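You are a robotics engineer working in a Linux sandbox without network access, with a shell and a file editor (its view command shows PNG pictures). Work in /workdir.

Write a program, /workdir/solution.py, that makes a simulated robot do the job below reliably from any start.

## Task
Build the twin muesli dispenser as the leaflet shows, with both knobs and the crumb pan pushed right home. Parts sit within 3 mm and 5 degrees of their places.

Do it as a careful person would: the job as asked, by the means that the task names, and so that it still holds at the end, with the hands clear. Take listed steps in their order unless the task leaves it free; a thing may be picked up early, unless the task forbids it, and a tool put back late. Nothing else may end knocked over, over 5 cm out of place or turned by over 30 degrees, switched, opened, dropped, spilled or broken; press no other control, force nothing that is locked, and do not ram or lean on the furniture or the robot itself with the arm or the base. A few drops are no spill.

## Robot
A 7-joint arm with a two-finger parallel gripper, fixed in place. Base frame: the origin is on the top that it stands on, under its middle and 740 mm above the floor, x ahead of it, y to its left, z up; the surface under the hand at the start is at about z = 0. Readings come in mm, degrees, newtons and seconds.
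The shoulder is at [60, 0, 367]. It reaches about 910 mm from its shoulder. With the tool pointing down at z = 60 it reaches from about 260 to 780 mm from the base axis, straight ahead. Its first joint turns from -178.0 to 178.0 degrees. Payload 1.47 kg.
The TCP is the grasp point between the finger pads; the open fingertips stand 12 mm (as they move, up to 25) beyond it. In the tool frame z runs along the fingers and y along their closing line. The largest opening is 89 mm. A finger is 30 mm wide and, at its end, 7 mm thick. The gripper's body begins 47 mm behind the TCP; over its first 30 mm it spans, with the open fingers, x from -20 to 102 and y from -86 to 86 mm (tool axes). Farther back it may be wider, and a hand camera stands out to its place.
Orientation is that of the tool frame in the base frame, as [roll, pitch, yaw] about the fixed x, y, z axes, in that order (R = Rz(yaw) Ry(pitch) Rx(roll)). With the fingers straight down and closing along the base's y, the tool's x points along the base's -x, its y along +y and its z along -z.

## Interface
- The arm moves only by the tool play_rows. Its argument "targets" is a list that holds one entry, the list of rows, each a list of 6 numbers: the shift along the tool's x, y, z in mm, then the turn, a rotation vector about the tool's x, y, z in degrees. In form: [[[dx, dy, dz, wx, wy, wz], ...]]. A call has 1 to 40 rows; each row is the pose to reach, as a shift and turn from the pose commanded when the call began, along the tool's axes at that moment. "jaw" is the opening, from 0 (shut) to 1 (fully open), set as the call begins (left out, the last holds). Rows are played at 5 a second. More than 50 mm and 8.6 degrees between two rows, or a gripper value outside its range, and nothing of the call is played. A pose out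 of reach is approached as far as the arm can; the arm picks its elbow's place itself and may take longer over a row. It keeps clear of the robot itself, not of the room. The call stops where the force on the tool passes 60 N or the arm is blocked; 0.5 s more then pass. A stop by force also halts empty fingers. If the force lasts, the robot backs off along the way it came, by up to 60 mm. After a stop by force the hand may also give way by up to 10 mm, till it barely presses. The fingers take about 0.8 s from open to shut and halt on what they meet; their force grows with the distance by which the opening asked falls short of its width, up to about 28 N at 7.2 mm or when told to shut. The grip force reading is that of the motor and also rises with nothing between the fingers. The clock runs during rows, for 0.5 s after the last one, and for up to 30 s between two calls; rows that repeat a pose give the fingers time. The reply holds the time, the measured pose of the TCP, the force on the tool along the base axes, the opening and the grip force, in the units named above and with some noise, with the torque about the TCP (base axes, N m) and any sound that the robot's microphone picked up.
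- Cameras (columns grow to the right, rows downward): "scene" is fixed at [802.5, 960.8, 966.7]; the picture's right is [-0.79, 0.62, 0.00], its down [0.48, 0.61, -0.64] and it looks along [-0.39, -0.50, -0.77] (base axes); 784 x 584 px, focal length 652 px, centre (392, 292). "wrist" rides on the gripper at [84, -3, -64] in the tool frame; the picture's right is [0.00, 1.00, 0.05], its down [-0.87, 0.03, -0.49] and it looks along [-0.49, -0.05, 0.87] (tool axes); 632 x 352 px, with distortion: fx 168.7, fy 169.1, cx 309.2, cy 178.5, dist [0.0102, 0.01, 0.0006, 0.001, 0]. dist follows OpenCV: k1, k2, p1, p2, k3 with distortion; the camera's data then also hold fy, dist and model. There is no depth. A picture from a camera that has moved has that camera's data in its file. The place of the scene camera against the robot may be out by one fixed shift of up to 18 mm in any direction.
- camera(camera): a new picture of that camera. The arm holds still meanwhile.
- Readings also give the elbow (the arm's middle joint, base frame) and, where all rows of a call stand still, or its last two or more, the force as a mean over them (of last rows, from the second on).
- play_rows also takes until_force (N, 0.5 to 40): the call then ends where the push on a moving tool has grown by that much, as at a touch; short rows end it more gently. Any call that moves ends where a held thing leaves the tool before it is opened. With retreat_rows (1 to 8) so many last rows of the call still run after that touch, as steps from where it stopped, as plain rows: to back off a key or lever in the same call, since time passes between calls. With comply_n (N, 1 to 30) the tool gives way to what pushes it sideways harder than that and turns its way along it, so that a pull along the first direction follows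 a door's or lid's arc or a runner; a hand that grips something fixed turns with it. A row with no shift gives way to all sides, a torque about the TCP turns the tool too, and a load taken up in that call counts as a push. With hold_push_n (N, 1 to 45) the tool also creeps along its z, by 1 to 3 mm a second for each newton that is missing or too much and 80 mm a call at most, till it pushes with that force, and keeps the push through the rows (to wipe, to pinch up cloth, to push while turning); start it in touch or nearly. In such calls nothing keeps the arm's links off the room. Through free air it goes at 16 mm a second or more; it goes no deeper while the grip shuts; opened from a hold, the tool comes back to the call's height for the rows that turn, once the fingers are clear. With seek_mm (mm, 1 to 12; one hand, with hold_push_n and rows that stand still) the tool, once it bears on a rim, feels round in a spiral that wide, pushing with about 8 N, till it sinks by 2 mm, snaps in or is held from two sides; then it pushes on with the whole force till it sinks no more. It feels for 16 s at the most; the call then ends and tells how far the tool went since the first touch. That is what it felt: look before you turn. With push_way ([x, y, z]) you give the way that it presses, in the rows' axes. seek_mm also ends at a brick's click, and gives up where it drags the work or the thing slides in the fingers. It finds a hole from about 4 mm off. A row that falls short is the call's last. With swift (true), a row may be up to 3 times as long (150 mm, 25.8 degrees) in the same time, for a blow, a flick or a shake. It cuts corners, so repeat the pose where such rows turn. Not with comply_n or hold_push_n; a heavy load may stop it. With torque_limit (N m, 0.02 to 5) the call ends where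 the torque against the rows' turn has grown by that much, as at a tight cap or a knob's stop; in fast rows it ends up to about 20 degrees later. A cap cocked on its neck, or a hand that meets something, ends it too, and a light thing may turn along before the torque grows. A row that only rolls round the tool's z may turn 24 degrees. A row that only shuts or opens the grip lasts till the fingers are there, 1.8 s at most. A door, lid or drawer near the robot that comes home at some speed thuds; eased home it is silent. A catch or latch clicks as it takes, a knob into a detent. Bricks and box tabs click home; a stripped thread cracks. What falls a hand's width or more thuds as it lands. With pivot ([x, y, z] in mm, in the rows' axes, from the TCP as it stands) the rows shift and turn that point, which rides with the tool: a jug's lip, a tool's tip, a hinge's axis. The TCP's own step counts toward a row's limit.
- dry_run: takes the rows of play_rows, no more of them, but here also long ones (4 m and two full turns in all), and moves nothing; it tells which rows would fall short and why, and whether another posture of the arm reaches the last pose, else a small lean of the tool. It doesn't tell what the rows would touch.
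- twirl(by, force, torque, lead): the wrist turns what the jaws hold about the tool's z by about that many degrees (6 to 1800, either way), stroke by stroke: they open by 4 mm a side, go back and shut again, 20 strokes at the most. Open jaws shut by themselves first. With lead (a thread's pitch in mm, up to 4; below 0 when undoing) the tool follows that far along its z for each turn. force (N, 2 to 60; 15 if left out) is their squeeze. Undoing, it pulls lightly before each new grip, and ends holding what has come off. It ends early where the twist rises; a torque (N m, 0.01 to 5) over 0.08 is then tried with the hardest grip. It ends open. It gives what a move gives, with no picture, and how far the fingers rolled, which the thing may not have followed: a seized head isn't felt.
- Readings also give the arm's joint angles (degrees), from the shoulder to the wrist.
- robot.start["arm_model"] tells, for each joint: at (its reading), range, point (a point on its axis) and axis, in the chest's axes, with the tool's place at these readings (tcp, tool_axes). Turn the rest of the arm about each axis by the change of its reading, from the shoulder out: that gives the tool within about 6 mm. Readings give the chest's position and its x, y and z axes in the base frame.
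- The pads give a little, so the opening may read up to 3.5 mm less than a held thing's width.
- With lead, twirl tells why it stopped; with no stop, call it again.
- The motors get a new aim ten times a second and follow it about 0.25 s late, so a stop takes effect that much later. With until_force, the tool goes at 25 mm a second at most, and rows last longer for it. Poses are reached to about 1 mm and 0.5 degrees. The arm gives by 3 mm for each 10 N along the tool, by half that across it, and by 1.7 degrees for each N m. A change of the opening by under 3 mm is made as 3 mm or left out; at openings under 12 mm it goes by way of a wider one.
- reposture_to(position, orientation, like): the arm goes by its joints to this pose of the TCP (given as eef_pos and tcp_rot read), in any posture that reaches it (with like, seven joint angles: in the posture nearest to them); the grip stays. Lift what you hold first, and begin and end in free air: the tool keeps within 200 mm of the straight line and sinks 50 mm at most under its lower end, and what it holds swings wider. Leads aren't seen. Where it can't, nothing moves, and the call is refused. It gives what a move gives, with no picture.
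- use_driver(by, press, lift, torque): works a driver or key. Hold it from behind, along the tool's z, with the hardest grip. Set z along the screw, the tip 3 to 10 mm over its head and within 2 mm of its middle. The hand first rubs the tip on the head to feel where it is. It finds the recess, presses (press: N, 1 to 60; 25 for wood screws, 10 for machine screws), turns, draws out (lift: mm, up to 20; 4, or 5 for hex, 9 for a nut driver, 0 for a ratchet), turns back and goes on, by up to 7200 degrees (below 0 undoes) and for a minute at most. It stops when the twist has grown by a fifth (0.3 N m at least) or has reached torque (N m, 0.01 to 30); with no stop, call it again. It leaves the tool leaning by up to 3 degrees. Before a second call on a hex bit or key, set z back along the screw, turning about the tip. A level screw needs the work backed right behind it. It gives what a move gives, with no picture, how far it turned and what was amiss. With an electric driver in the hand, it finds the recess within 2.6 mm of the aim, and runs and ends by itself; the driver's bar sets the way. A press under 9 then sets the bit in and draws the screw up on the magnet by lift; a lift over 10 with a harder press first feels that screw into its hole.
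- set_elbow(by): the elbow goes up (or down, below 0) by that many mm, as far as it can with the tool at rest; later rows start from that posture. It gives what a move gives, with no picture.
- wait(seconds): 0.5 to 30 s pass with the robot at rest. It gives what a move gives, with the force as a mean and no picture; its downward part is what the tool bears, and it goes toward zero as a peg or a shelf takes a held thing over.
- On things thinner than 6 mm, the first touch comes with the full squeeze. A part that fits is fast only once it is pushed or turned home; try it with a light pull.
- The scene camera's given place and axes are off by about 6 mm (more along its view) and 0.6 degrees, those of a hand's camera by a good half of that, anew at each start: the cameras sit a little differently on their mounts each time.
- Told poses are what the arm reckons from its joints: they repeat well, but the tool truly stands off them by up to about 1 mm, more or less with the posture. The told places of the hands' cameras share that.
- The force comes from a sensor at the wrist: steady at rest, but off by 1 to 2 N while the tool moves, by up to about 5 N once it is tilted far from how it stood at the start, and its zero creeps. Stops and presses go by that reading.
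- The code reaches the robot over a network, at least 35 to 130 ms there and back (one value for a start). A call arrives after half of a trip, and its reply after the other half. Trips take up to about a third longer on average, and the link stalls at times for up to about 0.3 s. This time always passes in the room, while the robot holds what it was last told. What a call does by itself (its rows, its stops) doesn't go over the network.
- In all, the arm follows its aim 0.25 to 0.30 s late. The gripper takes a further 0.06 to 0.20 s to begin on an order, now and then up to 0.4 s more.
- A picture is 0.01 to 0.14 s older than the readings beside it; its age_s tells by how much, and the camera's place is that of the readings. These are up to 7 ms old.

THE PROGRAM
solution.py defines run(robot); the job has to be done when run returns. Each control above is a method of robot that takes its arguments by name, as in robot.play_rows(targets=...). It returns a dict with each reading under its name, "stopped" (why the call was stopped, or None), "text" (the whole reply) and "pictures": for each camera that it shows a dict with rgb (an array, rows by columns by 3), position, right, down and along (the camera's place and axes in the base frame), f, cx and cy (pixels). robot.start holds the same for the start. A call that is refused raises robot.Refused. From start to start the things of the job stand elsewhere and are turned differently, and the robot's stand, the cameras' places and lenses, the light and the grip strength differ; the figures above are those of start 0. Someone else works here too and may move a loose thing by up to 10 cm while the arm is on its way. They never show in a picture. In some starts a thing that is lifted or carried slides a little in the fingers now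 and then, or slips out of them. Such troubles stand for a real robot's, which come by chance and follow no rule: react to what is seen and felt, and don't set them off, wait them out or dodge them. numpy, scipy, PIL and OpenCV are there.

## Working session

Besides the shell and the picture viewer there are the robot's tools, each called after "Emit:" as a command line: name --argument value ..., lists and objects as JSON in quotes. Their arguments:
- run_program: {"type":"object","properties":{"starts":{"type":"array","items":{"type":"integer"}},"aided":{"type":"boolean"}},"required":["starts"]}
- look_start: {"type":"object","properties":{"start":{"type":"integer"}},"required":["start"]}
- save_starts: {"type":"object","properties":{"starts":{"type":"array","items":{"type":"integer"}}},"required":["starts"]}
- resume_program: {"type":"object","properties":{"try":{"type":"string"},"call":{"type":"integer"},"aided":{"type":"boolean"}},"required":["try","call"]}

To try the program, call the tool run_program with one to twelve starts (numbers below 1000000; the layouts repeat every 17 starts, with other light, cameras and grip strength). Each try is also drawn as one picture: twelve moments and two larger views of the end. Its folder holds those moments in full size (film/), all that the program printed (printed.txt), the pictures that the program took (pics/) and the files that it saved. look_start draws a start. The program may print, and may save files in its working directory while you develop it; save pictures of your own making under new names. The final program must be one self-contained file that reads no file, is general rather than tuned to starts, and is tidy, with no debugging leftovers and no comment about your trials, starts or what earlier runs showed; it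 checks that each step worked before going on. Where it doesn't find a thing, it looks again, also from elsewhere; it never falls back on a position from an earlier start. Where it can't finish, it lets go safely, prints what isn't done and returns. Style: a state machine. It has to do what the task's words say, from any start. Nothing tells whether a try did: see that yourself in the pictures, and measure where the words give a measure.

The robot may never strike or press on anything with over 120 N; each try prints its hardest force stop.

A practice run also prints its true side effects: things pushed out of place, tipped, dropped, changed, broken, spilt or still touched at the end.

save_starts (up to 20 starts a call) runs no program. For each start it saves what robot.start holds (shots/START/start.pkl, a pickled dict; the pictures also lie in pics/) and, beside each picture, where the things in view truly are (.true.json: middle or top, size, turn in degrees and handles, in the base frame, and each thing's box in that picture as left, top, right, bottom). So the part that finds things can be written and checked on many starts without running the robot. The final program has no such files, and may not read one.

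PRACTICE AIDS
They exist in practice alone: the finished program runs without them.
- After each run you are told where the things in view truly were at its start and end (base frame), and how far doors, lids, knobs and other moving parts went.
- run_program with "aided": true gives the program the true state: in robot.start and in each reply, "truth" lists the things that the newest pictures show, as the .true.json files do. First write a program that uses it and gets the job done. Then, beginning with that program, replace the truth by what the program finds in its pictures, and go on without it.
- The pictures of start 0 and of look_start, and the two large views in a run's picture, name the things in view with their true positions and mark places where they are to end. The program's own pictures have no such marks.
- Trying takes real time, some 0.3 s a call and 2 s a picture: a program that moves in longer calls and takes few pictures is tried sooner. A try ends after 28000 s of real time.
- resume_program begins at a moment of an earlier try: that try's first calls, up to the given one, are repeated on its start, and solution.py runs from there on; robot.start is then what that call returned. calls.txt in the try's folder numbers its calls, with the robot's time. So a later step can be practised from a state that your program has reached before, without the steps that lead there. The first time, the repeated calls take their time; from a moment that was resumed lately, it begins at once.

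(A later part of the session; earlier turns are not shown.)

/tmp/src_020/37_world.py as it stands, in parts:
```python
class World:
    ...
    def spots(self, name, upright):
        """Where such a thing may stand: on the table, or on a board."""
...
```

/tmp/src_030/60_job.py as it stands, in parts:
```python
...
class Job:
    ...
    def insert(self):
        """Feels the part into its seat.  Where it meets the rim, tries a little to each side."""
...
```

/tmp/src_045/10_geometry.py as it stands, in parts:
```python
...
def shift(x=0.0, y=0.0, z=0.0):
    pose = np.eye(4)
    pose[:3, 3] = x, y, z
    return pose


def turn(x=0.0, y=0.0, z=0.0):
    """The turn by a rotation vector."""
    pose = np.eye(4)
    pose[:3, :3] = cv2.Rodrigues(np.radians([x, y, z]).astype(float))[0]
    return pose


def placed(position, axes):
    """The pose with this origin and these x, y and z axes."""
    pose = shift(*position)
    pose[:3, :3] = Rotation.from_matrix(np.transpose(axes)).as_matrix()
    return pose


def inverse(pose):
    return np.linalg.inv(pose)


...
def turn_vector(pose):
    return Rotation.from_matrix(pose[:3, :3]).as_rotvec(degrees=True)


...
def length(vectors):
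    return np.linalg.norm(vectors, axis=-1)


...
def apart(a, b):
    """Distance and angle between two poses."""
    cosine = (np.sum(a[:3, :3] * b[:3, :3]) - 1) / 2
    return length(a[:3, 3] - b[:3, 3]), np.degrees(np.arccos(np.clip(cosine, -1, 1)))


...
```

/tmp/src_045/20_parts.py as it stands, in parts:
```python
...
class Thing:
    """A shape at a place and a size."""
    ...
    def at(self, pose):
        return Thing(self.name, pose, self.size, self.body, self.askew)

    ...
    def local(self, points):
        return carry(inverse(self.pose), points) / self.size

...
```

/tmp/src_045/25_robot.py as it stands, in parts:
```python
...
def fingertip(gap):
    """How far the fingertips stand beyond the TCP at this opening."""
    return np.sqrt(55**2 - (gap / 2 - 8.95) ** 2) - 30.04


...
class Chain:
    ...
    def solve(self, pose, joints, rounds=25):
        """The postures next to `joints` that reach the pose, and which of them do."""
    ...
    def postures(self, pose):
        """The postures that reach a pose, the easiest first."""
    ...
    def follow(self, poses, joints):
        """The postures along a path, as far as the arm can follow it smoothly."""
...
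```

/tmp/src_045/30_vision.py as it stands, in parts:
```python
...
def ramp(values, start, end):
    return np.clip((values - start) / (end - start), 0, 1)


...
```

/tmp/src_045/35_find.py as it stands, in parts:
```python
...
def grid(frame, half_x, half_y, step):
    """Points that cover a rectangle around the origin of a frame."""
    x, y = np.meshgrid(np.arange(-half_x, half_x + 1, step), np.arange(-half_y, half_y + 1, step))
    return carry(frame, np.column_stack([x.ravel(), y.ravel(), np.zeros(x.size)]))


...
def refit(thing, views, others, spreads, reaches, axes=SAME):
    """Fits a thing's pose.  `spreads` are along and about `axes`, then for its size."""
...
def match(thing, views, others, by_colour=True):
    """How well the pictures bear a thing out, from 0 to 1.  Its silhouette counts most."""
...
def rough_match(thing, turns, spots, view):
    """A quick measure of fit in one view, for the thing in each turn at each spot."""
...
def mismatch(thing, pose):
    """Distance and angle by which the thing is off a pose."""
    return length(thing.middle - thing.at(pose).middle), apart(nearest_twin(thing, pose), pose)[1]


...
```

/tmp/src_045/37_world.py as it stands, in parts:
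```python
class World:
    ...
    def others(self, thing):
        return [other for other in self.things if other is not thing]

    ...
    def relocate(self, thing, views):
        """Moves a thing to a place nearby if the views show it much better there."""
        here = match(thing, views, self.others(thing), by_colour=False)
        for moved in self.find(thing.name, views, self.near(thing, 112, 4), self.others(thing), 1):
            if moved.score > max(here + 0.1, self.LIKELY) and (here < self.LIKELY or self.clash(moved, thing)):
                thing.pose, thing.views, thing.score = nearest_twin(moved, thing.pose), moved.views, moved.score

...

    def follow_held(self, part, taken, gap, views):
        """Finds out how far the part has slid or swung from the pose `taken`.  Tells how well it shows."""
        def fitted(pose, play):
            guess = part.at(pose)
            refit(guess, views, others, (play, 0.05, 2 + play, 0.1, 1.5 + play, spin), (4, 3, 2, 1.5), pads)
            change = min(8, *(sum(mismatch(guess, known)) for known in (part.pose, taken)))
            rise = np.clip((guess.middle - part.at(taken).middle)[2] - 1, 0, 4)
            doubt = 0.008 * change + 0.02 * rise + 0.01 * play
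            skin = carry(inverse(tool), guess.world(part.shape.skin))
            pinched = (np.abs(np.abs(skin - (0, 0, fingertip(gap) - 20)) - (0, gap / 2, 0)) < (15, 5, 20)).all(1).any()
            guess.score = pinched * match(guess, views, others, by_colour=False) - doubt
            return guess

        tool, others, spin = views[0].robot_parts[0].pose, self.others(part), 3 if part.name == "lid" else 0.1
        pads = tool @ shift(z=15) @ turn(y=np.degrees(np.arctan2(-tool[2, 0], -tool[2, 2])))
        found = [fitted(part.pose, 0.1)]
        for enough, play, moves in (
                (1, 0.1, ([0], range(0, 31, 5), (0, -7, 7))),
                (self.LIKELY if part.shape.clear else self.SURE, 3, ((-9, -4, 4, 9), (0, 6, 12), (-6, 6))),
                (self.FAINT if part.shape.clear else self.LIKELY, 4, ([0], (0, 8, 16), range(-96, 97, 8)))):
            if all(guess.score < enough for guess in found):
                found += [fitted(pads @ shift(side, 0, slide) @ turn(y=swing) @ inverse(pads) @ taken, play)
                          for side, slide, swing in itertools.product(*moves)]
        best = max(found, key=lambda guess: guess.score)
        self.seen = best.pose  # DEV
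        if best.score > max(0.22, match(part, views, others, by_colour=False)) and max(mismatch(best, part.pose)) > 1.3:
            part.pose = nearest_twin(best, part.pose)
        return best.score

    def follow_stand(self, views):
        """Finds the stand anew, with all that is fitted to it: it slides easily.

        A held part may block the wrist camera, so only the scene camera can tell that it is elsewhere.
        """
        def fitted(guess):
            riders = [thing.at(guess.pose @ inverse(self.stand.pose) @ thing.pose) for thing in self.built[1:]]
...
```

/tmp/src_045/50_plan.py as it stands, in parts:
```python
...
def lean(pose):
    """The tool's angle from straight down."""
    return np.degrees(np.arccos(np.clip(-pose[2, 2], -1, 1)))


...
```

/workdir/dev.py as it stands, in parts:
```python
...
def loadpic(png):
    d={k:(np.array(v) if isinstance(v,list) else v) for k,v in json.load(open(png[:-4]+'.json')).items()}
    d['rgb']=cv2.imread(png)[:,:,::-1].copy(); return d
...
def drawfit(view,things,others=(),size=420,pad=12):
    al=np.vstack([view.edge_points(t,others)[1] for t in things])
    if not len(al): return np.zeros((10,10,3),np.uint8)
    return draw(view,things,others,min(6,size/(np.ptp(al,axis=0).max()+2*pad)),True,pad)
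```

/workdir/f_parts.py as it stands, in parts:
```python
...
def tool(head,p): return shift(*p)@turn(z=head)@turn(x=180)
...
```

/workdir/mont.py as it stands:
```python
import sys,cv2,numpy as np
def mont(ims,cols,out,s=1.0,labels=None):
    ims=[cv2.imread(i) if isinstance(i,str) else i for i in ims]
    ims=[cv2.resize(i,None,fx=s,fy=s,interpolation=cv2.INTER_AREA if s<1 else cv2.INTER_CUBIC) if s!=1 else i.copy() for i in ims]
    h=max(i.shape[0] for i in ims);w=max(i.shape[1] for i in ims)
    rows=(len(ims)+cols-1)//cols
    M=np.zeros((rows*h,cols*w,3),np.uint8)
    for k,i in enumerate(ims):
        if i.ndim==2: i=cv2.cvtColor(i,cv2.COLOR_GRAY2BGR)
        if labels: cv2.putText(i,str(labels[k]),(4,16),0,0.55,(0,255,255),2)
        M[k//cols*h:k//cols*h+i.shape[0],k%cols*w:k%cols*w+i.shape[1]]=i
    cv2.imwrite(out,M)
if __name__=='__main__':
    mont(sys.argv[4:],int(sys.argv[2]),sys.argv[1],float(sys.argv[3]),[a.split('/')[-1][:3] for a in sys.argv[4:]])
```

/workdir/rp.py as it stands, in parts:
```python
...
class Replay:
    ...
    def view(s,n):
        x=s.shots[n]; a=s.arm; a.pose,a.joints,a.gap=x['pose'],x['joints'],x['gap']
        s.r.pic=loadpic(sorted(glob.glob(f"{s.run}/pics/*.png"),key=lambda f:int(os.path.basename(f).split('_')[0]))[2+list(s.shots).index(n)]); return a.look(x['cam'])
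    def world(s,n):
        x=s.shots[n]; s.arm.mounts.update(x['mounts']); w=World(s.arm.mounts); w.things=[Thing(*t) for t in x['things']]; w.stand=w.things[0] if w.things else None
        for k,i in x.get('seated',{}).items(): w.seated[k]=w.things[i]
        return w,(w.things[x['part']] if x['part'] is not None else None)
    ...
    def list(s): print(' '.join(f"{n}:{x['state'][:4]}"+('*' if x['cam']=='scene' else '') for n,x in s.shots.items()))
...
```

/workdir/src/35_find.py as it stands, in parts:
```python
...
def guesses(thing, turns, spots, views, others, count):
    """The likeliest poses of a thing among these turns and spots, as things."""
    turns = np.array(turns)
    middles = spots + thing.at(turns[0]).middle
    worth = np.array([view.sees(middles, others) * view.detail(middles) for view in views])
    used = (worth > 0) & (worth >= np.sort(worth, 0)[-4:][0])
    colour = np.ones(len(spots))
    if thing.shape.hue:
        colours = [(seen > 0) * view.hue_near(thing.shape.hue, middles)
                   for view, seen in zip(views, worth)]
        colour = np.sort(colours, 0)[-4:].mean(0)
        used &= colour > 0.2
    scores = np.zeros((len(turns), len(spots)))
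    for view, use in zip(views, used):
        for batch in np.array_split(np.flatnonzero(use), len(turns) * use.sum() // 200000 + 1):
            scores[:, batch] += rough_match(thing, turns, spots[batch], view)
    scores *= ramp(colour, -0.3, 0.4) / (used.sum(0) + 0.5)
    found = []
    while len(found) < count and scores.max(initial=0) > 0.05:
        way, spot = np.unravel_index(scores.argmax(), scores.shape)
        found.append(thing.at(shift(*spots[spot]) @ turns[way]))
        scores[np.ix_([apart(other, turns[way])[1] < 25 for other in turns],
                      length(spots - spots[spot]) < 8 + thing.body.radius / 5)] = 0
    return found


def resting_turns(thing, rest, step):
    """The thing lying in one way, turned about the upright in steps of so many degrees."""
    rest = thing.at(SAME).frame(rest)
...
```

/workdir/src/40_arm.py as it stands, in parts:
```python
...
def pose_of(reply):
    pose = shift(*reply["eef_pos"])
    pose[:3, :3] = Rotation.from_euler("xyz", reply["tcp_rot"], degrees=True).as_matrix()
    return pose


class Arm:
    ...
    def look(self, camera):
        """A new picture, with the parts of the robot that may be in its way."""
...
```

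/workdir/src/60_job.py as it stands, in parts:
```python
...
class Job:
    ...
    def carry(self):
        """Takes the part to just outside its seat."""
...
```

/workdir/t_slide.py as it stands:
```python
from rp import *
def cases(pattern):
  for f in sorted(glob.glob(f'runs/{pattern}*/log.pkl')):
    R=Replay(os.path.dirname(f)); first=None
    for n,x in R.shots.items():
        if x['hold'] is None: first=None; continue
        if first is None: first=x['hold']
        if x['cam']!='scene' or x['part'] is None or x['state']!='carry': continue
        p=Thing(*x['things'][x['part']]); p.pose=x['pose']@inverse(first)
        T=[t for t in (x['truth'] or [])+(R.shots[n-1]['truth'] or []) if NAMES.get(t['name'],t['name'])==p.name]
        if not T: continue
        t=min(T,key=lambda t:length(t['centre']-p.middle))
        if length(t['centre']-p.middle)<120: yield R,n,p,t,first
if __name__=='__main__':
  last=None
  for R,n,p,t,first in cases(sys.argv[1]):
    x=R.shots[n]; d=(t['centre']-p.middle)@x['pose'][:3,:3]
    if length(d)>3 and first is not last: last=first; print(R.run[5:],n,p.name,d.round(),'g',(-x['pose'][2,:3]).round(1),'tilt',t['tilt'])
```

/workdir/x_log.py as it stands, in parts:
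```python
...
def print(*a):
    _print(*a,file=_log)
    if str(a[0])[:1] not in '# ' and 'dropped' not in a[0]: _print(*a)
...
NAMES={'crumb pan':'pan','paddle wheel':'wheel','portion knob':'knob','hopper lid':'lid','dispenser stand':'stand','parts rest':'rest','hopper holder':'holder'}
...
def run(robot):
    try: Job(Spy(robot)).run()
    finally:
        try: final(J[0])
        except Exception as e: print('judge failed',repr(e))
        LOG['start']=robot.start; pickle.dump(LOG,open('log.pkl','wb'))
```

View /workdir/v/b.png

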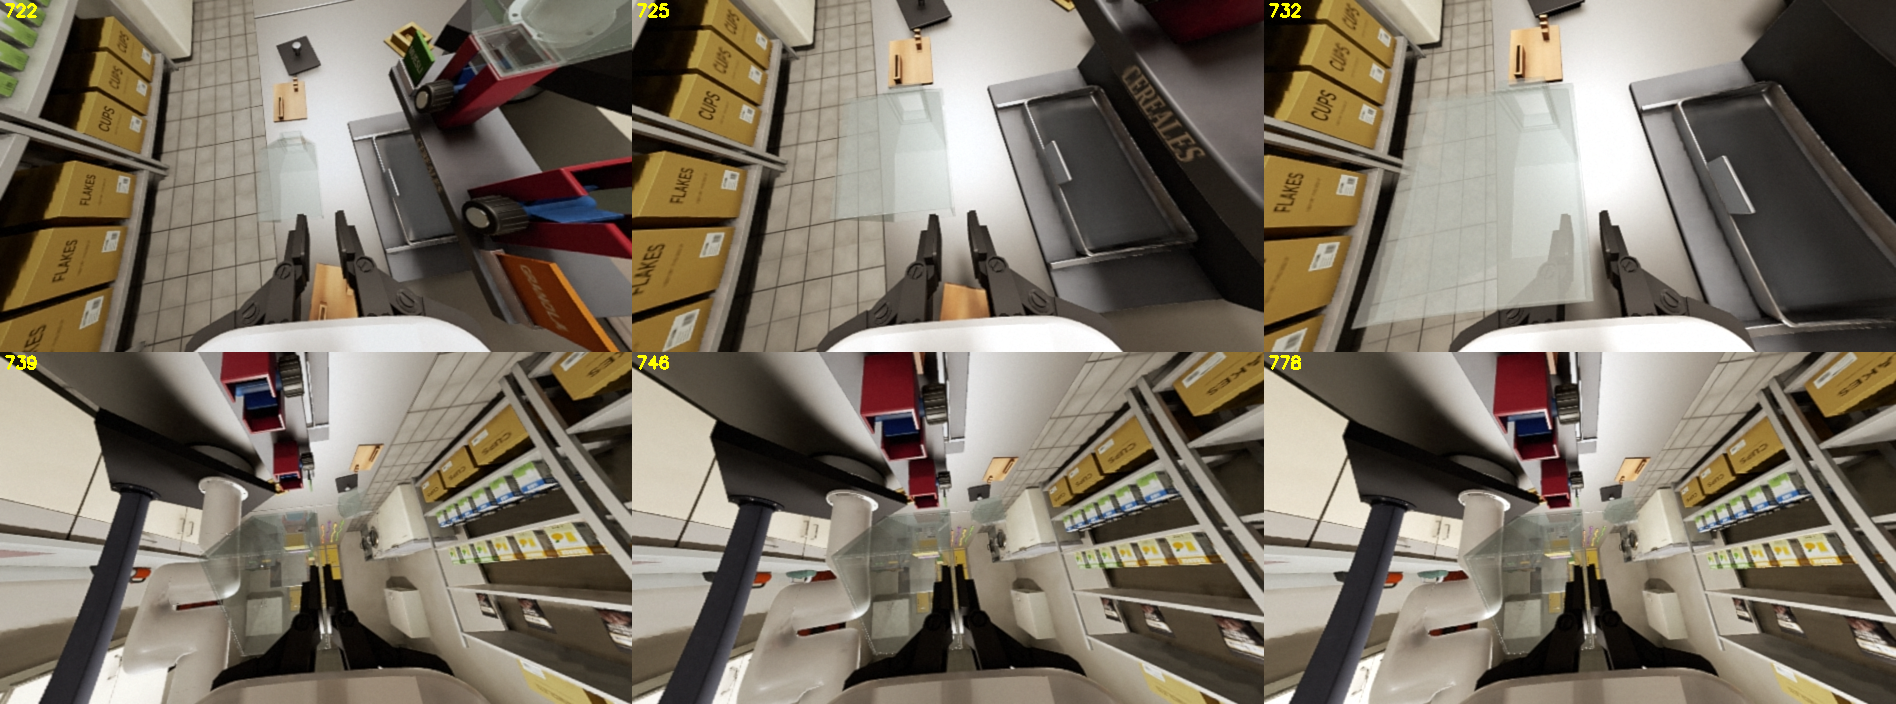

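```bash
cd /workdir && grep -A7 "==.*hopper" runs/050_start132/log.txt | cut -c1-220; echo; grep -h "==.*hopper" runs/0[345]*/log.txt | awk '{print $4,$5,$8,$10}' | sort | uniq -c | sort -k1 -n -r | head -40; cat dev.py | head -30; cat runs/049_start132/pics/739_wrist.json | head -c 700
```

```text
#126 choose>APPR == park hopper cost 21 w40 lean 0,0  cpu50
#141 approach>GRAS  hopp[0.1,0,0|38] hopp[0.1,0.1,0|31] hopp[0.2,0.2,0|35] cpu12
#144 grasp>CARR gap 40.3 
#151 carry>LOWE  held[0,0,-0.5|29] stand[-0.2,-0.4,0.3|64] held[0,0.4,-0.5|30] stand[0,0.5,-0.2|67]
#163 lower>RELE  creep(8.1 Fmax 0.6,0.4,2.3)
#164 release>WITH  
#167 withdraw>CHEC  
#169 check>RECO  hopp[-0.3,1.7,0.3|36] cpu7
--
#713 choose>APPR == left hopper cost 1 w3 lean 0,0 
#726 approach>GRAS  hopp[0.6,-0.3,0.4|47] hopp[0.1,0,0|48] hopp[0,0,0|48] cpu12
#729 grasp>CARR gap 3.3 
#736 carry>LOWE  held[0,-0.9,0|43] stand[-0.3,0.7,-0.3|65] held[0,-0.5,0.1|43] stand[-0.1,0.2,0|67] stand[1.2,-0.6,0.2|65]
    #748 play_rows stopped in row 3: it sank and bears again, or is held from two sides;  {'the tool went since the first touch': [1.9, -1.2, -11.5]} F [0.2, 0.0, 0.0] 
#751 lower>RELE  creep(12 Fmax 0.4,0.3,3.3) SEEK(1.9,-1.3,-12) creep(-0.3 Fmax 0.1,1,3.5)
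#752 release>WITH  
#755 withdraw>CHEC  
--
#757 choose>APPR == right hopper cost 50 w3 lean 45,45 
#772 approach>GRAS  hopp[0.1,0.8,-0.6|41] hopp[0.1,-0.2,0.1|37] hopp[0.2,0,0|39] cpu15
#775 grasp>CARR gap 3.3 
#782 carry>LOWE  held[0.2,0.2,-0.3|38] stand[-0.5,0.3,0|64] held[0.2,0.2,-0.7|39] stand[0,0,0|64] stand[-0.1,-0.9,-0.1|61]
    #793 play_rows stopped in row 3: it sank and bears again, or is held from two sides;  {'the tool went since the first touch': [-2.5, 1.4, -10.6]} F [0.6, -0.2, 0.1] 
#795 lower>RELE  creep(12 Fmax 0.8,0.2,4.6) SEEK(-2.5,1.2,-10) creep(1.8 Fmax 0.3,0.5,4)
#796 release>WITH  
#799 withdraw>CHEC  

     35 right hopper w3 0,0
     19 left hopper w3 0,0
      8 left hopper w3 30,30
      6 right hopper w3 45,45
      6 left hopper w3 60,30
      5 park hopper w48 60,30
      5 left hopper w3 45,45
      4 right hopper w3 15,15
      3 park hopper w48 15,0
      2 park hopper w59 15,15
      2 park hopper w48 45,45
      2 park hopper w48 30,60
      2 park hopper w48 21,15
      2 left hopper w3 15,15
      1 park hopper w59 30,30
      1 park hopper w48 61,30
      1 park hopper w47 10,0
      1 park hopper w40 0,0
      1 park hopper w38 0,0
import glob,pickle,json,os,sys,time,types
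import numpy as np, cv2
from mont import mont
np.set_printoptions(precision=2,suppress=True,linewidth=200)
def source(): return '\n\n'.join(open(f).read() for f in sorted(glob.glob('/workdir/src/*.py')))
for _f in sorted(glob.glob('/workdir/src/*.py')): exec(compile(open(_f).read(),_f,'exec'),globals())
def loadpic(png):
    d={k:(np.array(v) if isinstance(v,list) else v) for k,v in json.load(open(png[:-4]+'.json')).items()}
    d['rgb']=cv2.imread(png)[:,:,::-1].copy(); return d
def draw(view,things,others=(),s=2,crop=None,pad=25,col=(0,255,255)):
    im=cv2.resize(view.rgb[:,:,::-1],None,fx=s,fy=s,interpolation=cv2.INTER_CUBIC); al=[]
    for t in things:
        _,px,n=view.edge_points(t,others); al.append(px)
        for p in ((px+.5)*s-.5).round().astype(int): im[p[1]:p[1]+1+(s>2.5),p[0]:p[0]+1+(s>2.5)]=col
    al=np.vstack(al) if al else []
    if crop and len(al):
        lo=np.maximum(al.min(0)-pad,0); hi=al.max(0)+pad
        im=im[int(lo[1]*s):int(hi[1]*s),int(lo[0]*s):int(hi[0]*s)]
    return im
def drawfit(view,things,others=(),size=420,pad=12):
    al=np.vstack([view.edge_points(t,others)[1] for t in things])
    if not len(al): return np.zeros((10,10,3),np.uint8)
    return draw(view,things,others,min(6,size/(np.ptp(al,axis=0).max()+2*pad)),True,pad)
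{"position": [524.3, 128.8, 383.6], "right": [0.7372, -0.6701, 0.0872], "down": [-0.2551, -0.1565, 0.9542], "along": [-0.6257, -0.7256, -0.2864], "f": 153.9, "cx": 316.2, "cy": 179.0, "fy": 153.7, "dist": [0.0083, 0.0075, -0.0003, 0.0003, 0], "model": "radial", "age_s": 0.068}
```

```bash
cd /workdir && export OMP_NUM_THREADS=1 OPENBLAS_NUM_THREADS=1 && cat > un.py <<'EOF'
# views of an unaided run, with the calibration of an aided run of the same start
from rp import *
class Unaided(Replay):
    def __init__(s,aided,run):
        super().__init__(aided); s.urun=glob.glob(f'runs/*{run}')[0]
        p=s.r.start['pictures']['wrist']; s.cam=inverse(pose_of(s.r.start))@placed(p['position'],[p['right'],p['down'],p['along']])
    def uview(s,n,gap,joints=None):
        f=glob.glob(f'{s.urun}/pics/{n:03d}_*.png')[0]; cam='wrist' if 'wrist' in f else 'scene'; p=s.r.pic=loadpic(f); a=s.arm; a.gap=gap
        if cam=='wrist':
            a.pose=placed(p['position'],[p['right'],p['down'],p['along']])@inverse(s.cam)
            a.joints=a.chain.postures(a.pose)[0] if joints is None else a.chain.solve(a.pose,joints)[0]
        return a.look(cam)
EOF
cat > t_sw.py <<'EOF'
from un import *
U=Unaided('050_start132','049_start132')
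n=max(k for k,x in U.shots.items() if k<=772); w,p=U.world(n)
V=[U.uview(k,23) for k in (722,723,725,726,732,733)]; tool=U.arm.pose
print(w.follow_stand(V[:2])); w.relocate(p,V[:2]); print(w.follow(p,V),p.middle)
hold=inverse(p.pose)@tool; print('lean',lean(tool),'middle in tool',p.at(inverse(hold)).middle)
for a,b in((739,740),(746,747)):
    V=[U.uview(k,3.3) for k in (a,b)]; tool=U.arm.pose; taken=tool@inverse(hold); print('lean',lean(tool),tool[:3,3])
    pads=tool@shift(z=15); out=[]
    for sw in range(-180,180,8):
        g=p.at(pads@turn(y=sw)@inverse(pads)@taken); refit(g,V,w.others(p),(4,.05,6,.1,5.5,.1),(4,3,2,1.5),pads); g.score=match(g,V,w.others(p),False); out.append((sw,g))
    print([(sw,round(g.score*100)) for sw,g in out]); g=max(out,key=lambda o:o[1].score)[1]
    print(turn_vector(inverse(pads)@g.pose@inverse(taken)@pads),(inverse(pads)@g.pose@inverse(taken)@pads)[:3,3])
    p.pose=taken; t=time.time(); print(w.follow_held(p,taken,3.3,V),turn_vector(inverse(pads)@p.pose@inverse(taken)@pads),time.time()-t)
mont([drawfit(v,[g],w.others(p),600) for v in V],2,'v/a.png')
EOF
python3 t_sw.py; ls runs/049_start105/pics | grep png | awk -F_ '$1>=680' | tr '\n' ' '
```

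```text
0.6098591231953857
0.4174070903213939 [ 524.82 -169.79   49.96]
lean 45.137137915830486 middle in tool [ 44.27 -42.45  52.64]
lean 44.99573434496731 [454.12  41.94 400.77]
[(-180, 15), (-172, 13), (-164, 16), (-156, 18), (-148, 14), (-140, 18), (-132, 17), (-124, 16), (-116, 13), (-108, 18), (-100, 19), (-92, 16), (-84, 17), (-76, 19), (-68, 20), (-60, 21), (-52, 17), (-44, 14), (-36, 14), (-28, 14), (-20, 13), (-12, 10), (-4, 13), (4, 19), (12, 15), (20, 17), (28, 14), (36, 16), (44, 15), (52, 13), (60, 16), (68, 17), (76, 14), (84, 17), (92, 16), (100, 14), (108, 15), (116, 13), (124, 13), (132, 14), (140, 13), (148, 16), (156, 16), (164, 14), (172, 10)]
[  0.01 -60.43  -0.  ] [-0.25  0.01  0.73]
0.14391069024046554 [0. 0. 0.] 7.20319676399231
lean 45.28393425124509 [445.88  50.12 354.14]
[(-180, 13), (-172, 10), (-164, 12), (-156, 18), (-148, 15), (-140, 19), (-132, 15), (-124, 14), (-116, 12), (-108, 18), (-100, 18), (-92, 13), (-84, 16), (-76, 15), (-68, 18), (-60, 21), (-52, 17), (-44, 14), (-36, 14), (-28, 13), (-20, 11), (-12, 13), (-4, 14), (4, 21), (12, 19), (20, 19), (28, 18), (36, 15), (44, 15), (52, 16), (60, 16), (68, 17), (76, 17), (84, 19), (92, 17), (100, 15), (108, 15), (116, 13), (124, 16), (132, 13), (140, 14), (148, 14), (156, 15), (164, 12), (172, 9)]
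[  0.01 -60.43   0.  ] [-0.02  0.01  1.12]
0.14729690016365193 [-0. -0.  0.] 7.720622777938843
684_wrist.png 686_wrist.png 688_wrist.png 689_scene.png 693_wrist.png 694_scene.png 696_wrist.png 697_scene.png 700_wrist.png 701_scene.png 707_wrist.png 708_scene.png 710_wrist.png 711_scene.png 730_wrist.png 732_wrist.png 733_scene.png 738_wrist.png 739_scene.png 741_wrist.png 747_wrist.png 752_wrist.png 753_scene.png 755_wrist.png 756_scene.png 775_wrist.png 777_wrist.png 778_scene.png 782_wrist.png 783_scene.png 785_wrist.png 789_wrist.png 790_scene.png 795_wrist.png 796_scene.png 799_wrist.png 800_scene.png 803_wrist.png 804_scene.png 807_wrist.png 808_scene.png 811_wrist.png 812_scene.png 815_wrist.png 816_scene.png 820_wrist.png 821_scene.png 823_wrist.png 826_wrist.png 832_wrist.png 833_scene.png 835_wrist.png 836_scene.png 852_wrist.png 854_wrist.png 855_scene.png 859_wrist.png 860_scene.png 862_wrist.png 863_scene.png 868_wrist.png 873_wrist.png 875_wrist.png 877_wrist.png 880_wrist.png 883_wrist.png 884_scene.png 886_wrist.png 888_wrist.png 890_wrist.png 892_wrist.png 893_scene.png 896_wrist.png 897_scene.png 899_wrist.png 905_wrist.png 912_wrist.png 913_scene.png 915_wrist.png 916_scene.png 932_wrist.png 934_wrist.png 935_scene.png 
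```

View /workdir/v/a.png

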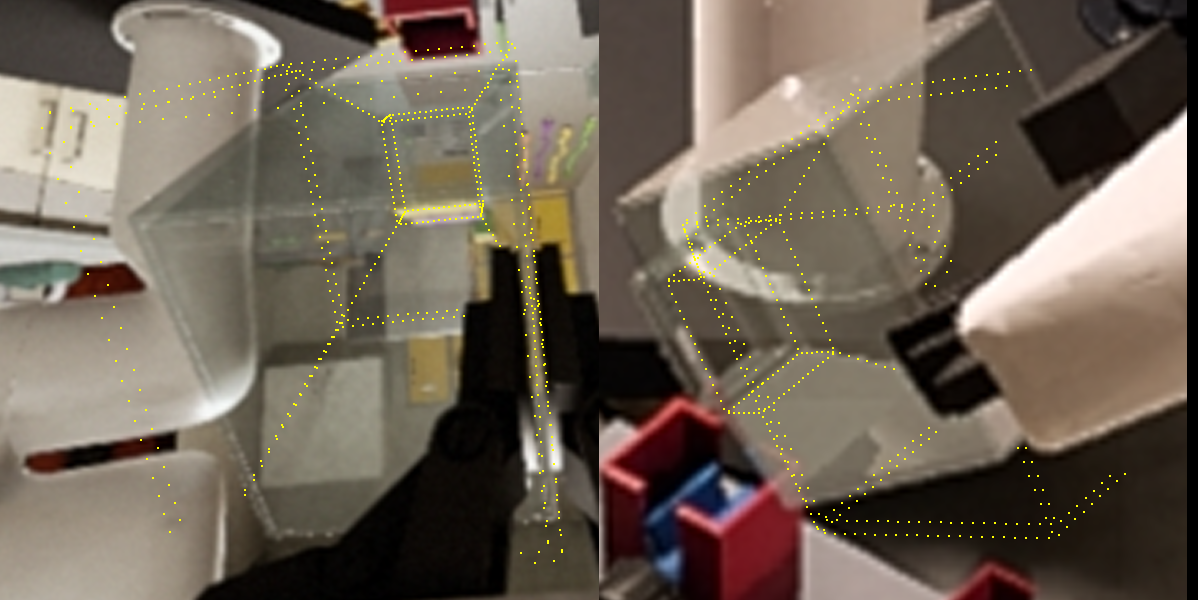

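```bash
cd /workdir && export OMP_NUM_THREADS=1 OPENBLAS_NUM_THREADS=1 && cat > t_sw.py <<'EOF'
from un import *
U=Unaided('050_start132','049_start132')
n=max(k for k,x in U.shots.items() if k<=772); w,p=U.world(n)
V=[U.uview(k,23) for k in (722,723,725,726,732,733)]; tool=U.arm.pose
print(w.follow_stand(V[:2])); w.relocate(p,V[:2]); print(w.follow(p,V),p.middle)
hold=inverse(p.pose)@tool; print('lean',lean(tool),'middle in tool',p.at(inverse(hold)).middle)
for a,b in((739,740),(746,747)):
    V=[U.uview(k,3.3) for k in (a,b)]; tool=U.arm.pose; taken=tool@inverse(hold); t=time.time()
    pads=tool@shift(z=15); sw=np.arange(-120,121,3); turns=np.array([pads@turn(y=s)@inverse(pads)@taken for s in sw])
    off=grid(turn(x=90),51,51,3); spots=off@pads[:3,:3].T
    S=sum(rough_match(p,turns,spots,v) for v in V); out=[]; print(time.time()-t)
    for _ in range(8):
        i,j=np.unravel_index(S.argmax(),S.shape); g=p.at(shift(*spots[j])@turns[i]); r=S[i,j]
        S[np.ix_(abs(sw-sw[i])<10,length(off-off[j])<10)]=0
        refit(g,V,w.others(p),(4,.05,6,.1,5.5,.1),(4,3,2,1.5),pads); g.score=match(g,V,w.others(p),False); out.append(g)
        D=inverse(pads)@g.pose@inverse(taken)@pads
        print(sw[i],off[j],round(r,3),round(g.score,3),turn_vector(D),D[:3,3],'pad on part',g.local(pads[:3,3]))
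    g=max(out,key=lambda g:g.score)
mont([drawfit(v,[g],w.others(p),600) for v in V],2,'v/a.png')
EOF
python3 t_sw.py; python3 mont.py v/b.png 4 0.75 runs/049_start105/pics/{782,785,789,795,799,803,807,811,815,820,859,862}_wrist.png
```

```text
0.6098591231953857
0.4174070903213939 [ 524.82 -169.79   49.96]
lean 45.137137915830486 middle in tool [ 44.27 -42.45  52.64]
0.2740790843963623
-51 [-27.   0.  15.] 0.643 0.463 [ -0.   -51.23   0.  ] [-26.93  -0.    15.67] pad on part [-19.37  40.75 148.38]
-48 [-27.   0.   3.] 0.509 0.318 [  0.01 -48.99  -0.  ] [-26.12   0.01   1.58] pad on part [-20.25  40.79 133.82]
-57 [-21.   0.  24.] 0.469 0.326 [ -0.   -56.18  -0.  ] [-21.05  -0.    19.79] pad on part [-11.4   40.71 153.18]
30 [ 9.  0. 51.] 0.44 0.221 [ 0.01 30.74 -0.  ] [ 9.53  0.   50.72] pad on part [-40.33  40.78 151.54]
48 [-51.   0.  51.] 0.437 0.249 [ 0.01 47.84 -0.  ] [-53.12   0.    51.41] pad on part [-42.34  41.04  76.97]
-51 [-30.   0.  30.] 0.424 0.321 [ -0.   -51.56   0.01] [-28.17  -0.01  27.91] pad on part [-19.08  40.71 160.38]
-57 [-15.   0.  12.] 0.422 0.291 [ -0.   -56.76  -0.  ] [-15.73  -0.    13.95] pad on part [ -7.31  40.72 146.77]
-60 [45.  0. 27.] 0.418 0.189 [ -0.   -59.99  -0.  ] [44.47 -0.   26.19] pad on part [ 52.74  40.57 143.68]
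0.2677314281463623
-51 [-27.   0.  18.] 0.662 0.411 [ -0.   -50.69   0.01] [-27.09  -0.01  16.97] pad on part [-19.57  40.75 149.41]
-60 [-15.   0.  18.] 0.505 0.289 [ -0.   -58.88   0.  ] [-16.36  -0.    16.76] pad on part [ -6.63  40.71 149.98]
-54 [-27.   0.  30.] 0.504 0.292 [ -0.   -53.85   0.  ] [-28.11  -0.01  30.37] pad on part [-17.44  40.7  163.64]
-45 [-39.   0.  18.] 0.499 0.271 [ -0.   -45.35   0.  ] [-37.51  -0.    16.12] pad on part [-31.28  40.79 146.33]
-54 [-21.   0.   9.] 0.489 0.266 [ -0.01 -53.3    0.  ] [-21.53  -0.01  10.21] pad on part [-14.33  40.76 143.26]
-66 [-9.  0. 27.] 0.463 0.218 [ -0.   -64.84   0.01] [-10.23  -0.    26.29] pad on part [  4.14  40.66 157.67]
-48 [-33.   0.   9.] 0.456 0.241 [ -0.   -48.01   0.  ] [-32.4   -0.    10.17] pad on part [-25.9   40.79 141.99]
-33 [-24.   0.  39.] 0.444 0.212 [ -0.   -33.82   0.01] [-24.37  -0.01  38.57] pad on part [-25.43  40.72 162.49]
```

View /workdir/v/a.png

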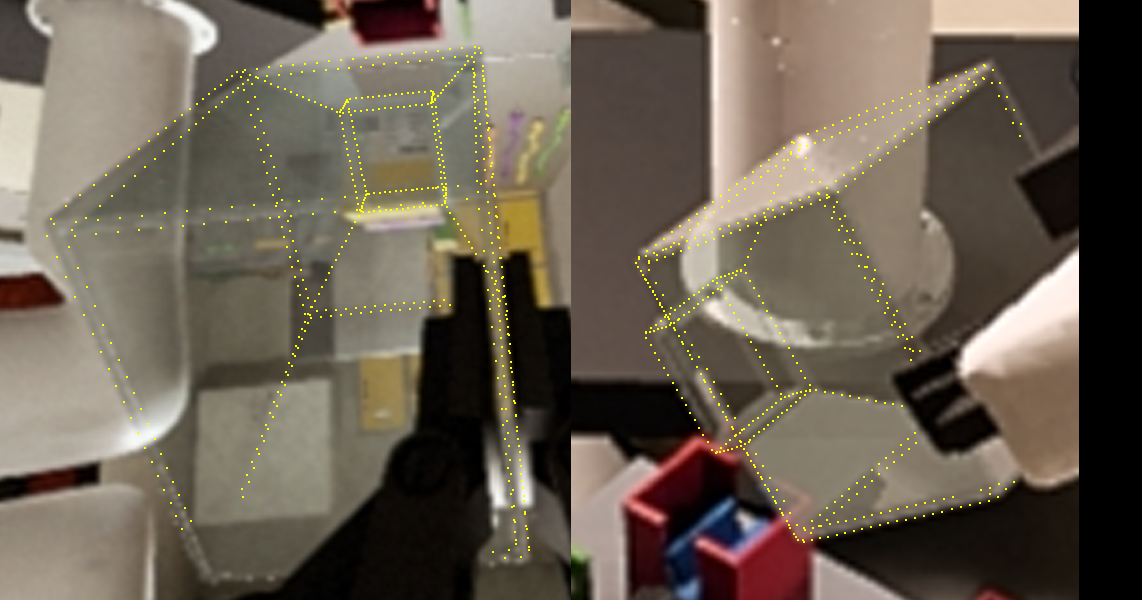

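View /workdir/v/b.png

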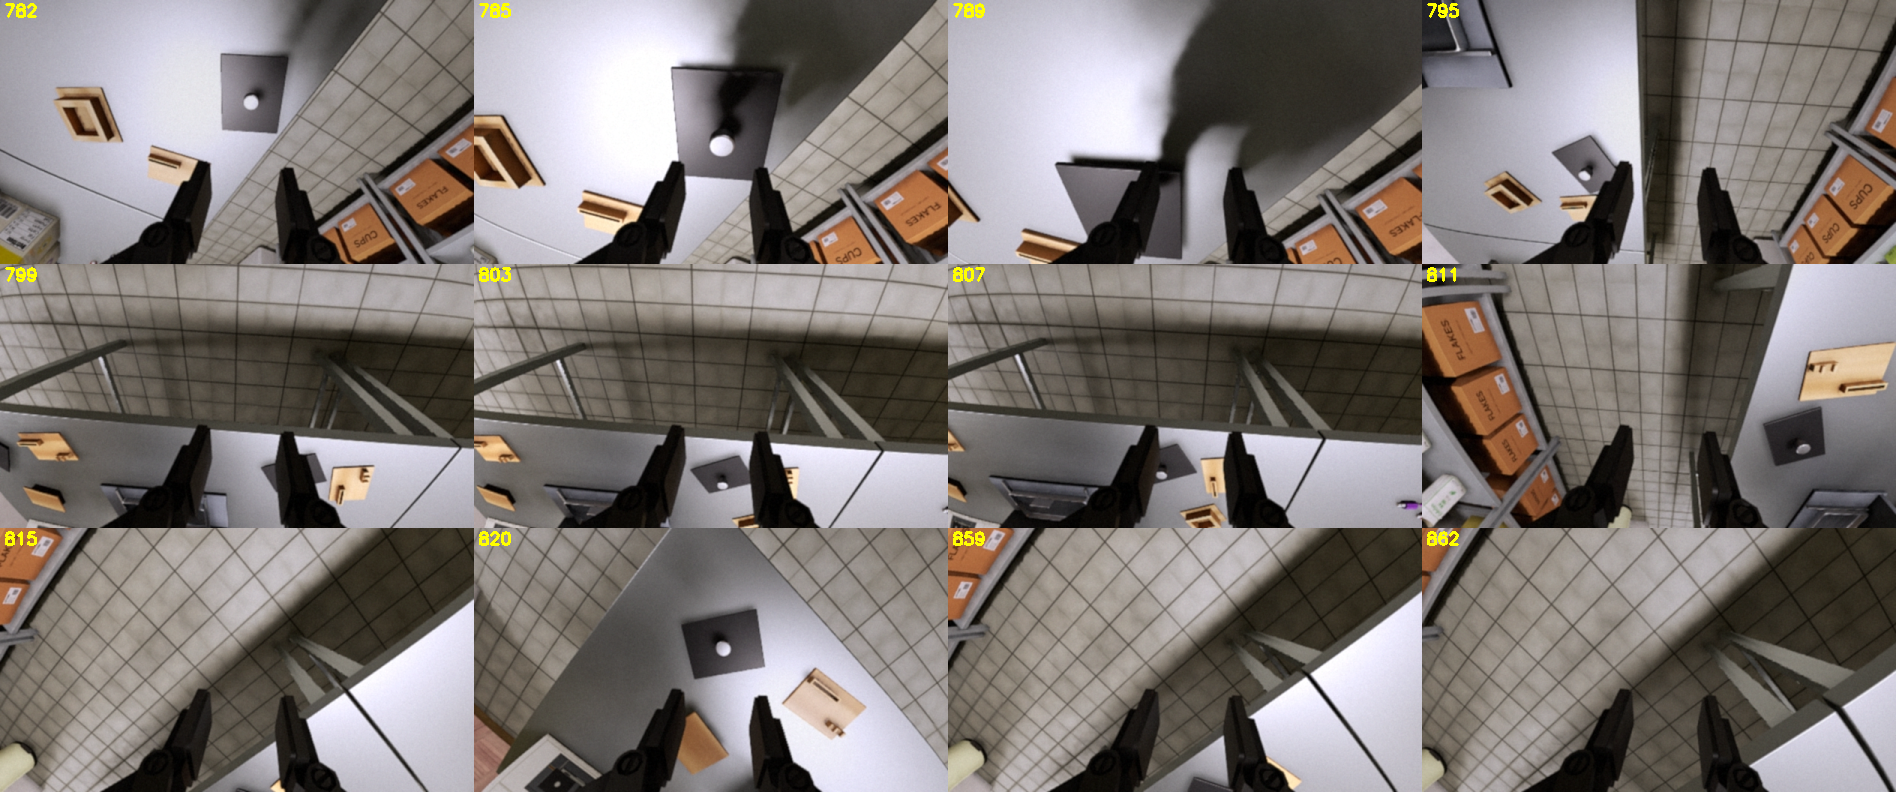

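```bash
cd /workdir && cat t_held3.py; echo ------; cat t_plan.py; echo; ls runs/*/log.pkl | wc -l; ls runs | tail -62 | tr '\n' ' '; df -h . | tail -1
```

```text
from t_slide import *
import dev
from collections import defaultdict
res=defaultdict(list); g=np.random.default_rng(int(sys.argv[1])); last=None
for k,(R,n,p0,t,first) in enumerate(cases(sys.argv[2])):
    x=R.shots[n]; d0=(t['centre']-p0.middle)@x['pose'][:3,:3]
    if k%2!=int(sys.argv[1]) or length(d0)>3 or (p0.name[-3:] not in ('pan','tag') and g.random()>.4): continue
    w,p=R.world(n); V=[R.view(n-1),R.view(n)]
    for pert in (0,1):
      pads=x['pose']@shift(z=15); q=(g.uniform(4,7)*g.choice([-1,1]),g.uniform(-2,0),0) if pert else (0,0,0)
      for mode in (0,1):
        w.SURE=1 if mode else .5
        p.pose=pads@shift(q[0],0,q[1])@turn(y=q[2])@inverse(pads)@p0.pose
        s=w.follow_held(p,p.pose,x['gap'],V); d=(t['centre']-p.middle); res[p.name[-3:],pert,mode].append(length(d[:2]))
pickle.dump(dict(res),open(f'/tmp/h{sys.argv[1]}.pkl','wb'))
------
from tr import *
for i in map(int,sys.argv[1:]):
    arm,T,st=world_of(i); w=World(arm.mounts); w.stand,w.things=st,T; w.footprints=[t.world(t.body.corners) for t in T]; q=arm.joints; t0=time.time(); print(i,end=': ')
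    S=Strategy(arm,w)
    for n in range(20):
        steps=[s for s in STEPS if s.label not in w.seated]
        if not steps: break
        r,step=S.next_move(steps)
        if r:
            p=r.part
            P=S.planner(p); r=r if r.track else P.lowered(r); a=S.planner().route(q,r.pick.empty[1],P.riders(r.pick.opening,None,None))
            b=S.planner(p).route(r.pick.loaded[1],r.put.loaded[1],P.riders(r.grip.width,p,r.hold)); q=r.put.empty[1]
            if r.cost>30 or not a or not b or not step: print(('' if step else 'SLIDE ' if r.track else 'PARK ')+f"{p.name[:4]} {r.cost:.0f}(w{r.grip.width/p.size:.0f} L{lean(r.pick.contact):.0f},{lean(r.put.contact):.0f};{r.pick.cost:.0f},{r.put.cost:.0f} j5 {r.pick.empty[1][4]:.0f})",f"[{len(a) if a else 'X'}{len(b) if b else 'X'}]",end=' ')
        else: step=steps[0]; p=w.loose(step.part)[0]; print(step.part,'NONE',end=' ')
        if step: p.pose=w.seat(step); w.seated[step.label]=p
        else: p.pose=r.goal
    print('t',round(time.time()-t0),flush=True)

93
034_start57 035_start54 035_start59 035_start60 035_start61 035_start63 035_start65 036_start71 036_start72 036_start76 036_start81 037_start68 037_start69 037_start70 037_start76 038_start68 038_start69 038_start76 038_start98 039_start76 039_start89 039_start93 039_start98 040_start73 040_start74 040_start76 040_start93 041_start93 042_start110 042_start75 042_start77 042_start78 043_start115 043_start79 043_start80 043_start82 044_start83 044_start84 044_start85 044_start86 045_start87 045_start88 045_start90 045_start91 046_start106 046_start92 046_start94 046_start95 047_start127 047_start96 047_start97 047_start99 048_start100 048_start101 048_start102 048_start103 049_start104 049_start105 049_start107 049_start132 050_start105 050_start132 /dev/vda        252G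   11G   71G  13% /
```

```bash
cd /workdir && export OMP_NUM_THREADS=1 OPENBLAS_NUM_THREADS=1 && cat t_slide.py; cat > t_sl2.py <<'EOF'
# all looks at held parts: how far the truth is from where it was taken
from rp import *
def cases(pat='0[2-5]'):
    for f in sorted(glob.glob(f'runs/{pat}*/log.pkl')):
        try: R=Replay(os.path.dirname(f))
        except Exception as e: continue
        if len(glob.glob(R.run+'/pics/*.png'))-2-len(R.shots) not in (0,1): continue
        first=None; pick=None
        for n,x in R.shots.items():
            if x['hold'] is None or x['part'] is None: first=None; pick=x['pose']; continue
            new=first is None
            if first is None: first=x['hold']; k=0
            if x['cam']!='scene' or x['state']!='carry': continue
            p=Thing(x['things'][x['part']][0],x['pose']@inverse(first),x['things'][x['part']][2])
            T=[t for t in x['truth'] or [] if NAMES.get(t['name'],t['name'])==p.name and length(t['centre']-p.middle)<130]
            if T: yield R,n,p,min(T,key=lambda t:length(t['centre']-p.middle)),k,pick
            k+=1
if __name__=='__main__':
    C=Counter()
    for R,n,p,t,k,pick in cases():
        x=R.shots[n]; d=(t['centre']-p.middle)@x['pose'][:3,:3]
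        if k==0:
            C[p.name]+=1
            if length(d)>4.5: print(R.run[5:],n,p.name,d.round(),'tilt',t['tilt'],'lean',round(lean(pick)) if pick is not None else None,round(lean(x['pose'])),'gap',x['gap'])
    print(C)
EOF
python3 t_sl2.py
```

```text
from rp import *
def cases(pattern):
  for f in sorted(glob.glob(f'runs/{pattern}*/log.pkl')):
    R=Replay(os.path.dirname(f)); first=None
    for n,x in R.shots.items():
        if x['hold'] is None: first=None; continue
        if first is None: first=x['hold']
        if x['cam']!='scene' or x['part'] is None or x['state']!='carry': continue
        p=Thing(*x['things'][x['part']]); p.pose=x['pose']@inverse(first)
        T=[t for t in (x['truth'] or [])+(R.shots[n-1]['truth'] or []) if NAMES.get(t['name'],t['name'])==p.name]
        if not T: continue
        t=min(T,key=lambda t:length(t['centre']-p.middle))
        if length(t['centre']-p.middle)<120: yield R,n,p,t,first
if __name__=='__main__':
  last=None
  for R,n,p,t,first in cases(sys.argv[1]):
    x=R.shots[n]; d=(t['centre']-p.middle)@x['pose'][:3,:3]
    if length(d)>3 and first is not last: last=first; print(R.run[5:],n,p.name,d.round(),'g',(-x['pose'][2,:3]).round(1),'tilt',t['tilt'])
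024_start47 167 hopper [ 2. -0.  5.] tilt 94 lean 0 0 gap 40.3
030_start52 133 lid [-4.  1.  4.] tilt 0 lean 45 45 gap 20.8
030_start56 198 muesli tag [ 3. -0. -3.] tilt 1 lean 31 60 gap 49.6
030_start58 70 pan [-1. -1.  7.] tilt 1 lean 0 0 gap 4.0
030_start62 344 chute [ 3. -0.  5.] tilt 5 lean 15 15 gap 2.8
030_start62 661 hopper [0. 0. 5.] tilt 1 lean 0 0 gap 2.8
034_start51 305 granola tag [ 2. -0. -4.] tilt 93 lean 30 30 gap 46.4
034_start55 993 hopper [-48.  -0.  16.] tilt 28 lean 60 30 gap 2.7
036_start76 690 hopper [-0. -2. 24.] tilt 2 lean 0 0 gap 2.8
037_start76 153 hopper [36.  0. 89.] tilt 174 lean 21 15 gap 48.0
038_start76 198 muesli tag [-0. -0.  5.] tilt 1 lean 0 0 gap 4.0
039_start76 796 hopper [-18.  -1.  54.] tilt 143 lean 15 0 gap 48.0
039_start93 465 wheel [-5. -0.  1.] tilt 90 lean 0 0 gap 54.8
040_start73 297 chute [-1.  0.  7.] tilt 1 lean 15 15 gap 45.5
040_start76 156 hopper [47.  1. 71.] tilt 167 lean 15 0 gap 48.0
040_start76 258 lid [-5. -0.  4.] tilt 0 lean 45 45 gap 20.8
040_start76 427 chute [ 1.  1. 10.] tilt 2 lean 0 0 gap 54.8
040_start93 228 lid [-3.  0.  4.] tilt 0 lean 45 45 gap 20.4
042_start75 591 chute [-1.  0.  5.] tilt 1 lean 15 15 gap 44.0
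043_start115 819 hopper [-4. -1.  4.] tilt 1 lean 45 45 gap 3.2
043_start80 147 muesli tag [1. 1. 6.] tilt 0 lean 0 0 gap 3.6
044_start83 322 chute [ 6.  0. 25.] tilt 5 lean 15 15 gap 54.7
044_start83 870 hopper [-0.  0.  5.] tilt 1 lean 0 0 gap 2.7
050_start132 148 hopper [ 0. -1.  5.] tilt 94 lean 0 0 gap 40.3
Counter({'wheel': 126, 'lid': 111, 'chute': 108, 'knob': 108, 'hopper': 105, 'muesli tag': 63, 'pan': 60, 'granola tag': 53})
```

```bash
cd /workdir && export OMP_NUM_THREADS=1 OPENBLAS_NUM_THREADS=1 && cat > /tmp/e.py <<'EOF'
import sys; sys.path.insert(0,'/workdir'); from ed import *
sub(FIND,'''    scores *= ramp(colour, -0.3, 0.4) / (used.sum(0) + 0.5)
    found = []
    while len(found) < count and scores.max(initial=0) > 0.05:
        way, spot = np.unravel_index(scores.argmax(), scores.shape)
        found.append(thing.at(shift(*spots[spot]) @ turns[way]))
        scores[np.ix_([apart(other, turns[way])[1] < 25 for other in turns],
                      length(spots - spots[spot]) < 8 + thing.body.radius / 5)] = 0
    return found
''','''    scores *= ramp(colour, -0.3, 0.4) / (used.sum(0) + 0.5)
    return list(itertools.islice(peaks(thing, turns, spots, scores, 25, 8 + thing.body.radius / 5), count))


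def peaks(thing, turns, spots, scores, degrees, distance):
    """The thing at the turns and spots that score best, which are so many degrees or mm apart."""
    while scores.max(initial=0) > 0.05:
        way, spot = np.unravel_index(scores.argmax(), scores.shape)
        yield thing.at(shift(*spots[spot]) @ turns[way])
        scores[np.ix_([apart(other, turns[way])[1] < degrees for other in turns],
                      length(spots - spots[spot]) < distance)] = 0
''')
cut(WORLD,'    def follow_held(','        best = max(found, key=lambda guess: guess.score)','''    def follow_held(self, part, taken, gap, views):
        """Finds out how far the part has slid or swung from the pose `taken`.  Tells how well it shows."""
        def pinched(guess):
            skin = carry(inverse(tool), guess.world(part.shape.skin))
            return (np.abs(np.abs(skin - (0, 0, fingertip(gap) - 20)) - (0, gap / 2, 0)) < (15, 5, 20)).all(1).any()

        def fitted(pose, play):
            guess = part.at(pose)
            refit(guess, views, others, (play, 0.05, 2 + play, 0.1, 1.5 + play, spin), (4, 3, 2, 1.5), pads)
            change = min(8, *(sum(mismatch(guess, known)) for known in (part.pose, taken)))
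            rise = np.clip((guess.middle - part.at(taken).middle)[2] - 1, 0, 4)
            doubt = 0.008 * change + 0.02 * rise + 0.01 * play
            guess.score = pinched(guess) * match(guess, views, others, by_colour=False) - doubt
            guess.raw = guess.score + doubt, play  # DEV
            return guess

        def moved(side, slide, swing):
            return pads @ shift(side, 0, slide) @ turn(y=swing) @ inverse(pads) @ taken

        tool, others, spin = views[0].robot_parts[0].pose, self.others(part), 3 if part.name == "lid" else 0.1
        pads = tool @ shift(z=15) @ turn(y=np.degrees(np.arctan2(-tool[2, 0], -tool[2, 2])))
        good, fair = (self.LIKELY, self.FAINT) if part.shape.clear else (self.SURE, self.LIKELY)
        found = [fitted(part.pose, 0.1)]
        for enough, play, moves in ((1, 0.1, ([0], range(0, 31, 5), (0, -7, 7))),
                                    (good, 3, ((-9, -4, 4, 9), (0, 6, 12), (-6, 6)))):
            if all(guess.score < enough for guess in found):
                found += [fitted(moved(*move), play) for move in itertools.product(*moves)]
        if all(guess.score < fair for guess in found):
            turns = np.array([moved(0, 0, swing) for swing in range(-120, 121, 3)])
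            spots = grid(turn(x=90), 48, 48, 3) @ pads[:3, :3].T
            scores = sum(rough_match(part, turns, spots, view) for view in views)
            likeliest = filter(pinched, itertools.islice(peaks(part, turns, spots, scores, 10, 10), 300))
            found += [fitted(guess.pose, 4) for guess in itertools.islice(likeliest, 30)]
        self.found = found  # DEV
''')
EOF
python3 /tmp/e.py; sed -n '/def follow_held/,/def follow_stand/p' src/37_world.py | tail -14
cat > t_held4.py <<'EOF'
from t_sl2 import *
half=int(sys.argv[1]); out=[]
for i,(R,n,p0,t,k,pick) in enumerate(c for c in cases('0[3-5]') if c[4]==0):
    x=R.shots[n]; d0=(t['centre']-p0.middle)@x['pose'][:3,:3]
    if i%2!=half or not (length(d0)>4.5 or p0.name=='hopper'): continue
    w,p=R.world(n); V=[R.view(n-1),R.view(n)]; p.pose=p0.pose; w.FAINT=w.LIKELY=w.SURE=2
    s=w.follow_held(p,p0.pose,x['gap'],V)
    out.append((R.run[5:],n,p.name,d0,pick,x['pose'],[(g.score,*g.raw,length(g.middle-t['centre']),(g.middle-p0.middle)@x['pose'][:3,:3],sum(mismatch(g,p0.pose))) for g in w.found]))
    pickle.dump(out,open(f'/tmp/h{half}.pkl','wb'))
EOF
time (python3 t_held4.py 0 & python3 t_held4.py 1; wait)
```

```text
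        if all(guess.score < fair for guess in found):
            turns = np.array([moved(0, 0, swing) for swing in range(-120, 121, 3)])
            spots = grid(turn(x=90), 48, 48, 3) @ pads[:3, :3].T
            scores = sum(rough_match(part, turns, spots, view) for view in views)
            likeliest = filter(pinched, itertools.islice(peaks(part, turns, spots, scores, 10, 10), 300))
            found += [fitted(guess.pose, 4) for guess in itertools.islice(likeliest, 30)]
        self.found = found  # DEV
        best = max(found, key=lambda guess: guess.score)
        self.seen = best.pose  # DEV
        if best.score > max(0.22, match(part, views, others, by_colour=False)) and max(mismatch(best, part.pose)) > 1.3:
            part.pose = nearest_twin(best, part.pose)
        return best.score

    def follow_stand(self, views):
real	3m46.534s
user	7m9.844s
sys	0m0.604s
```

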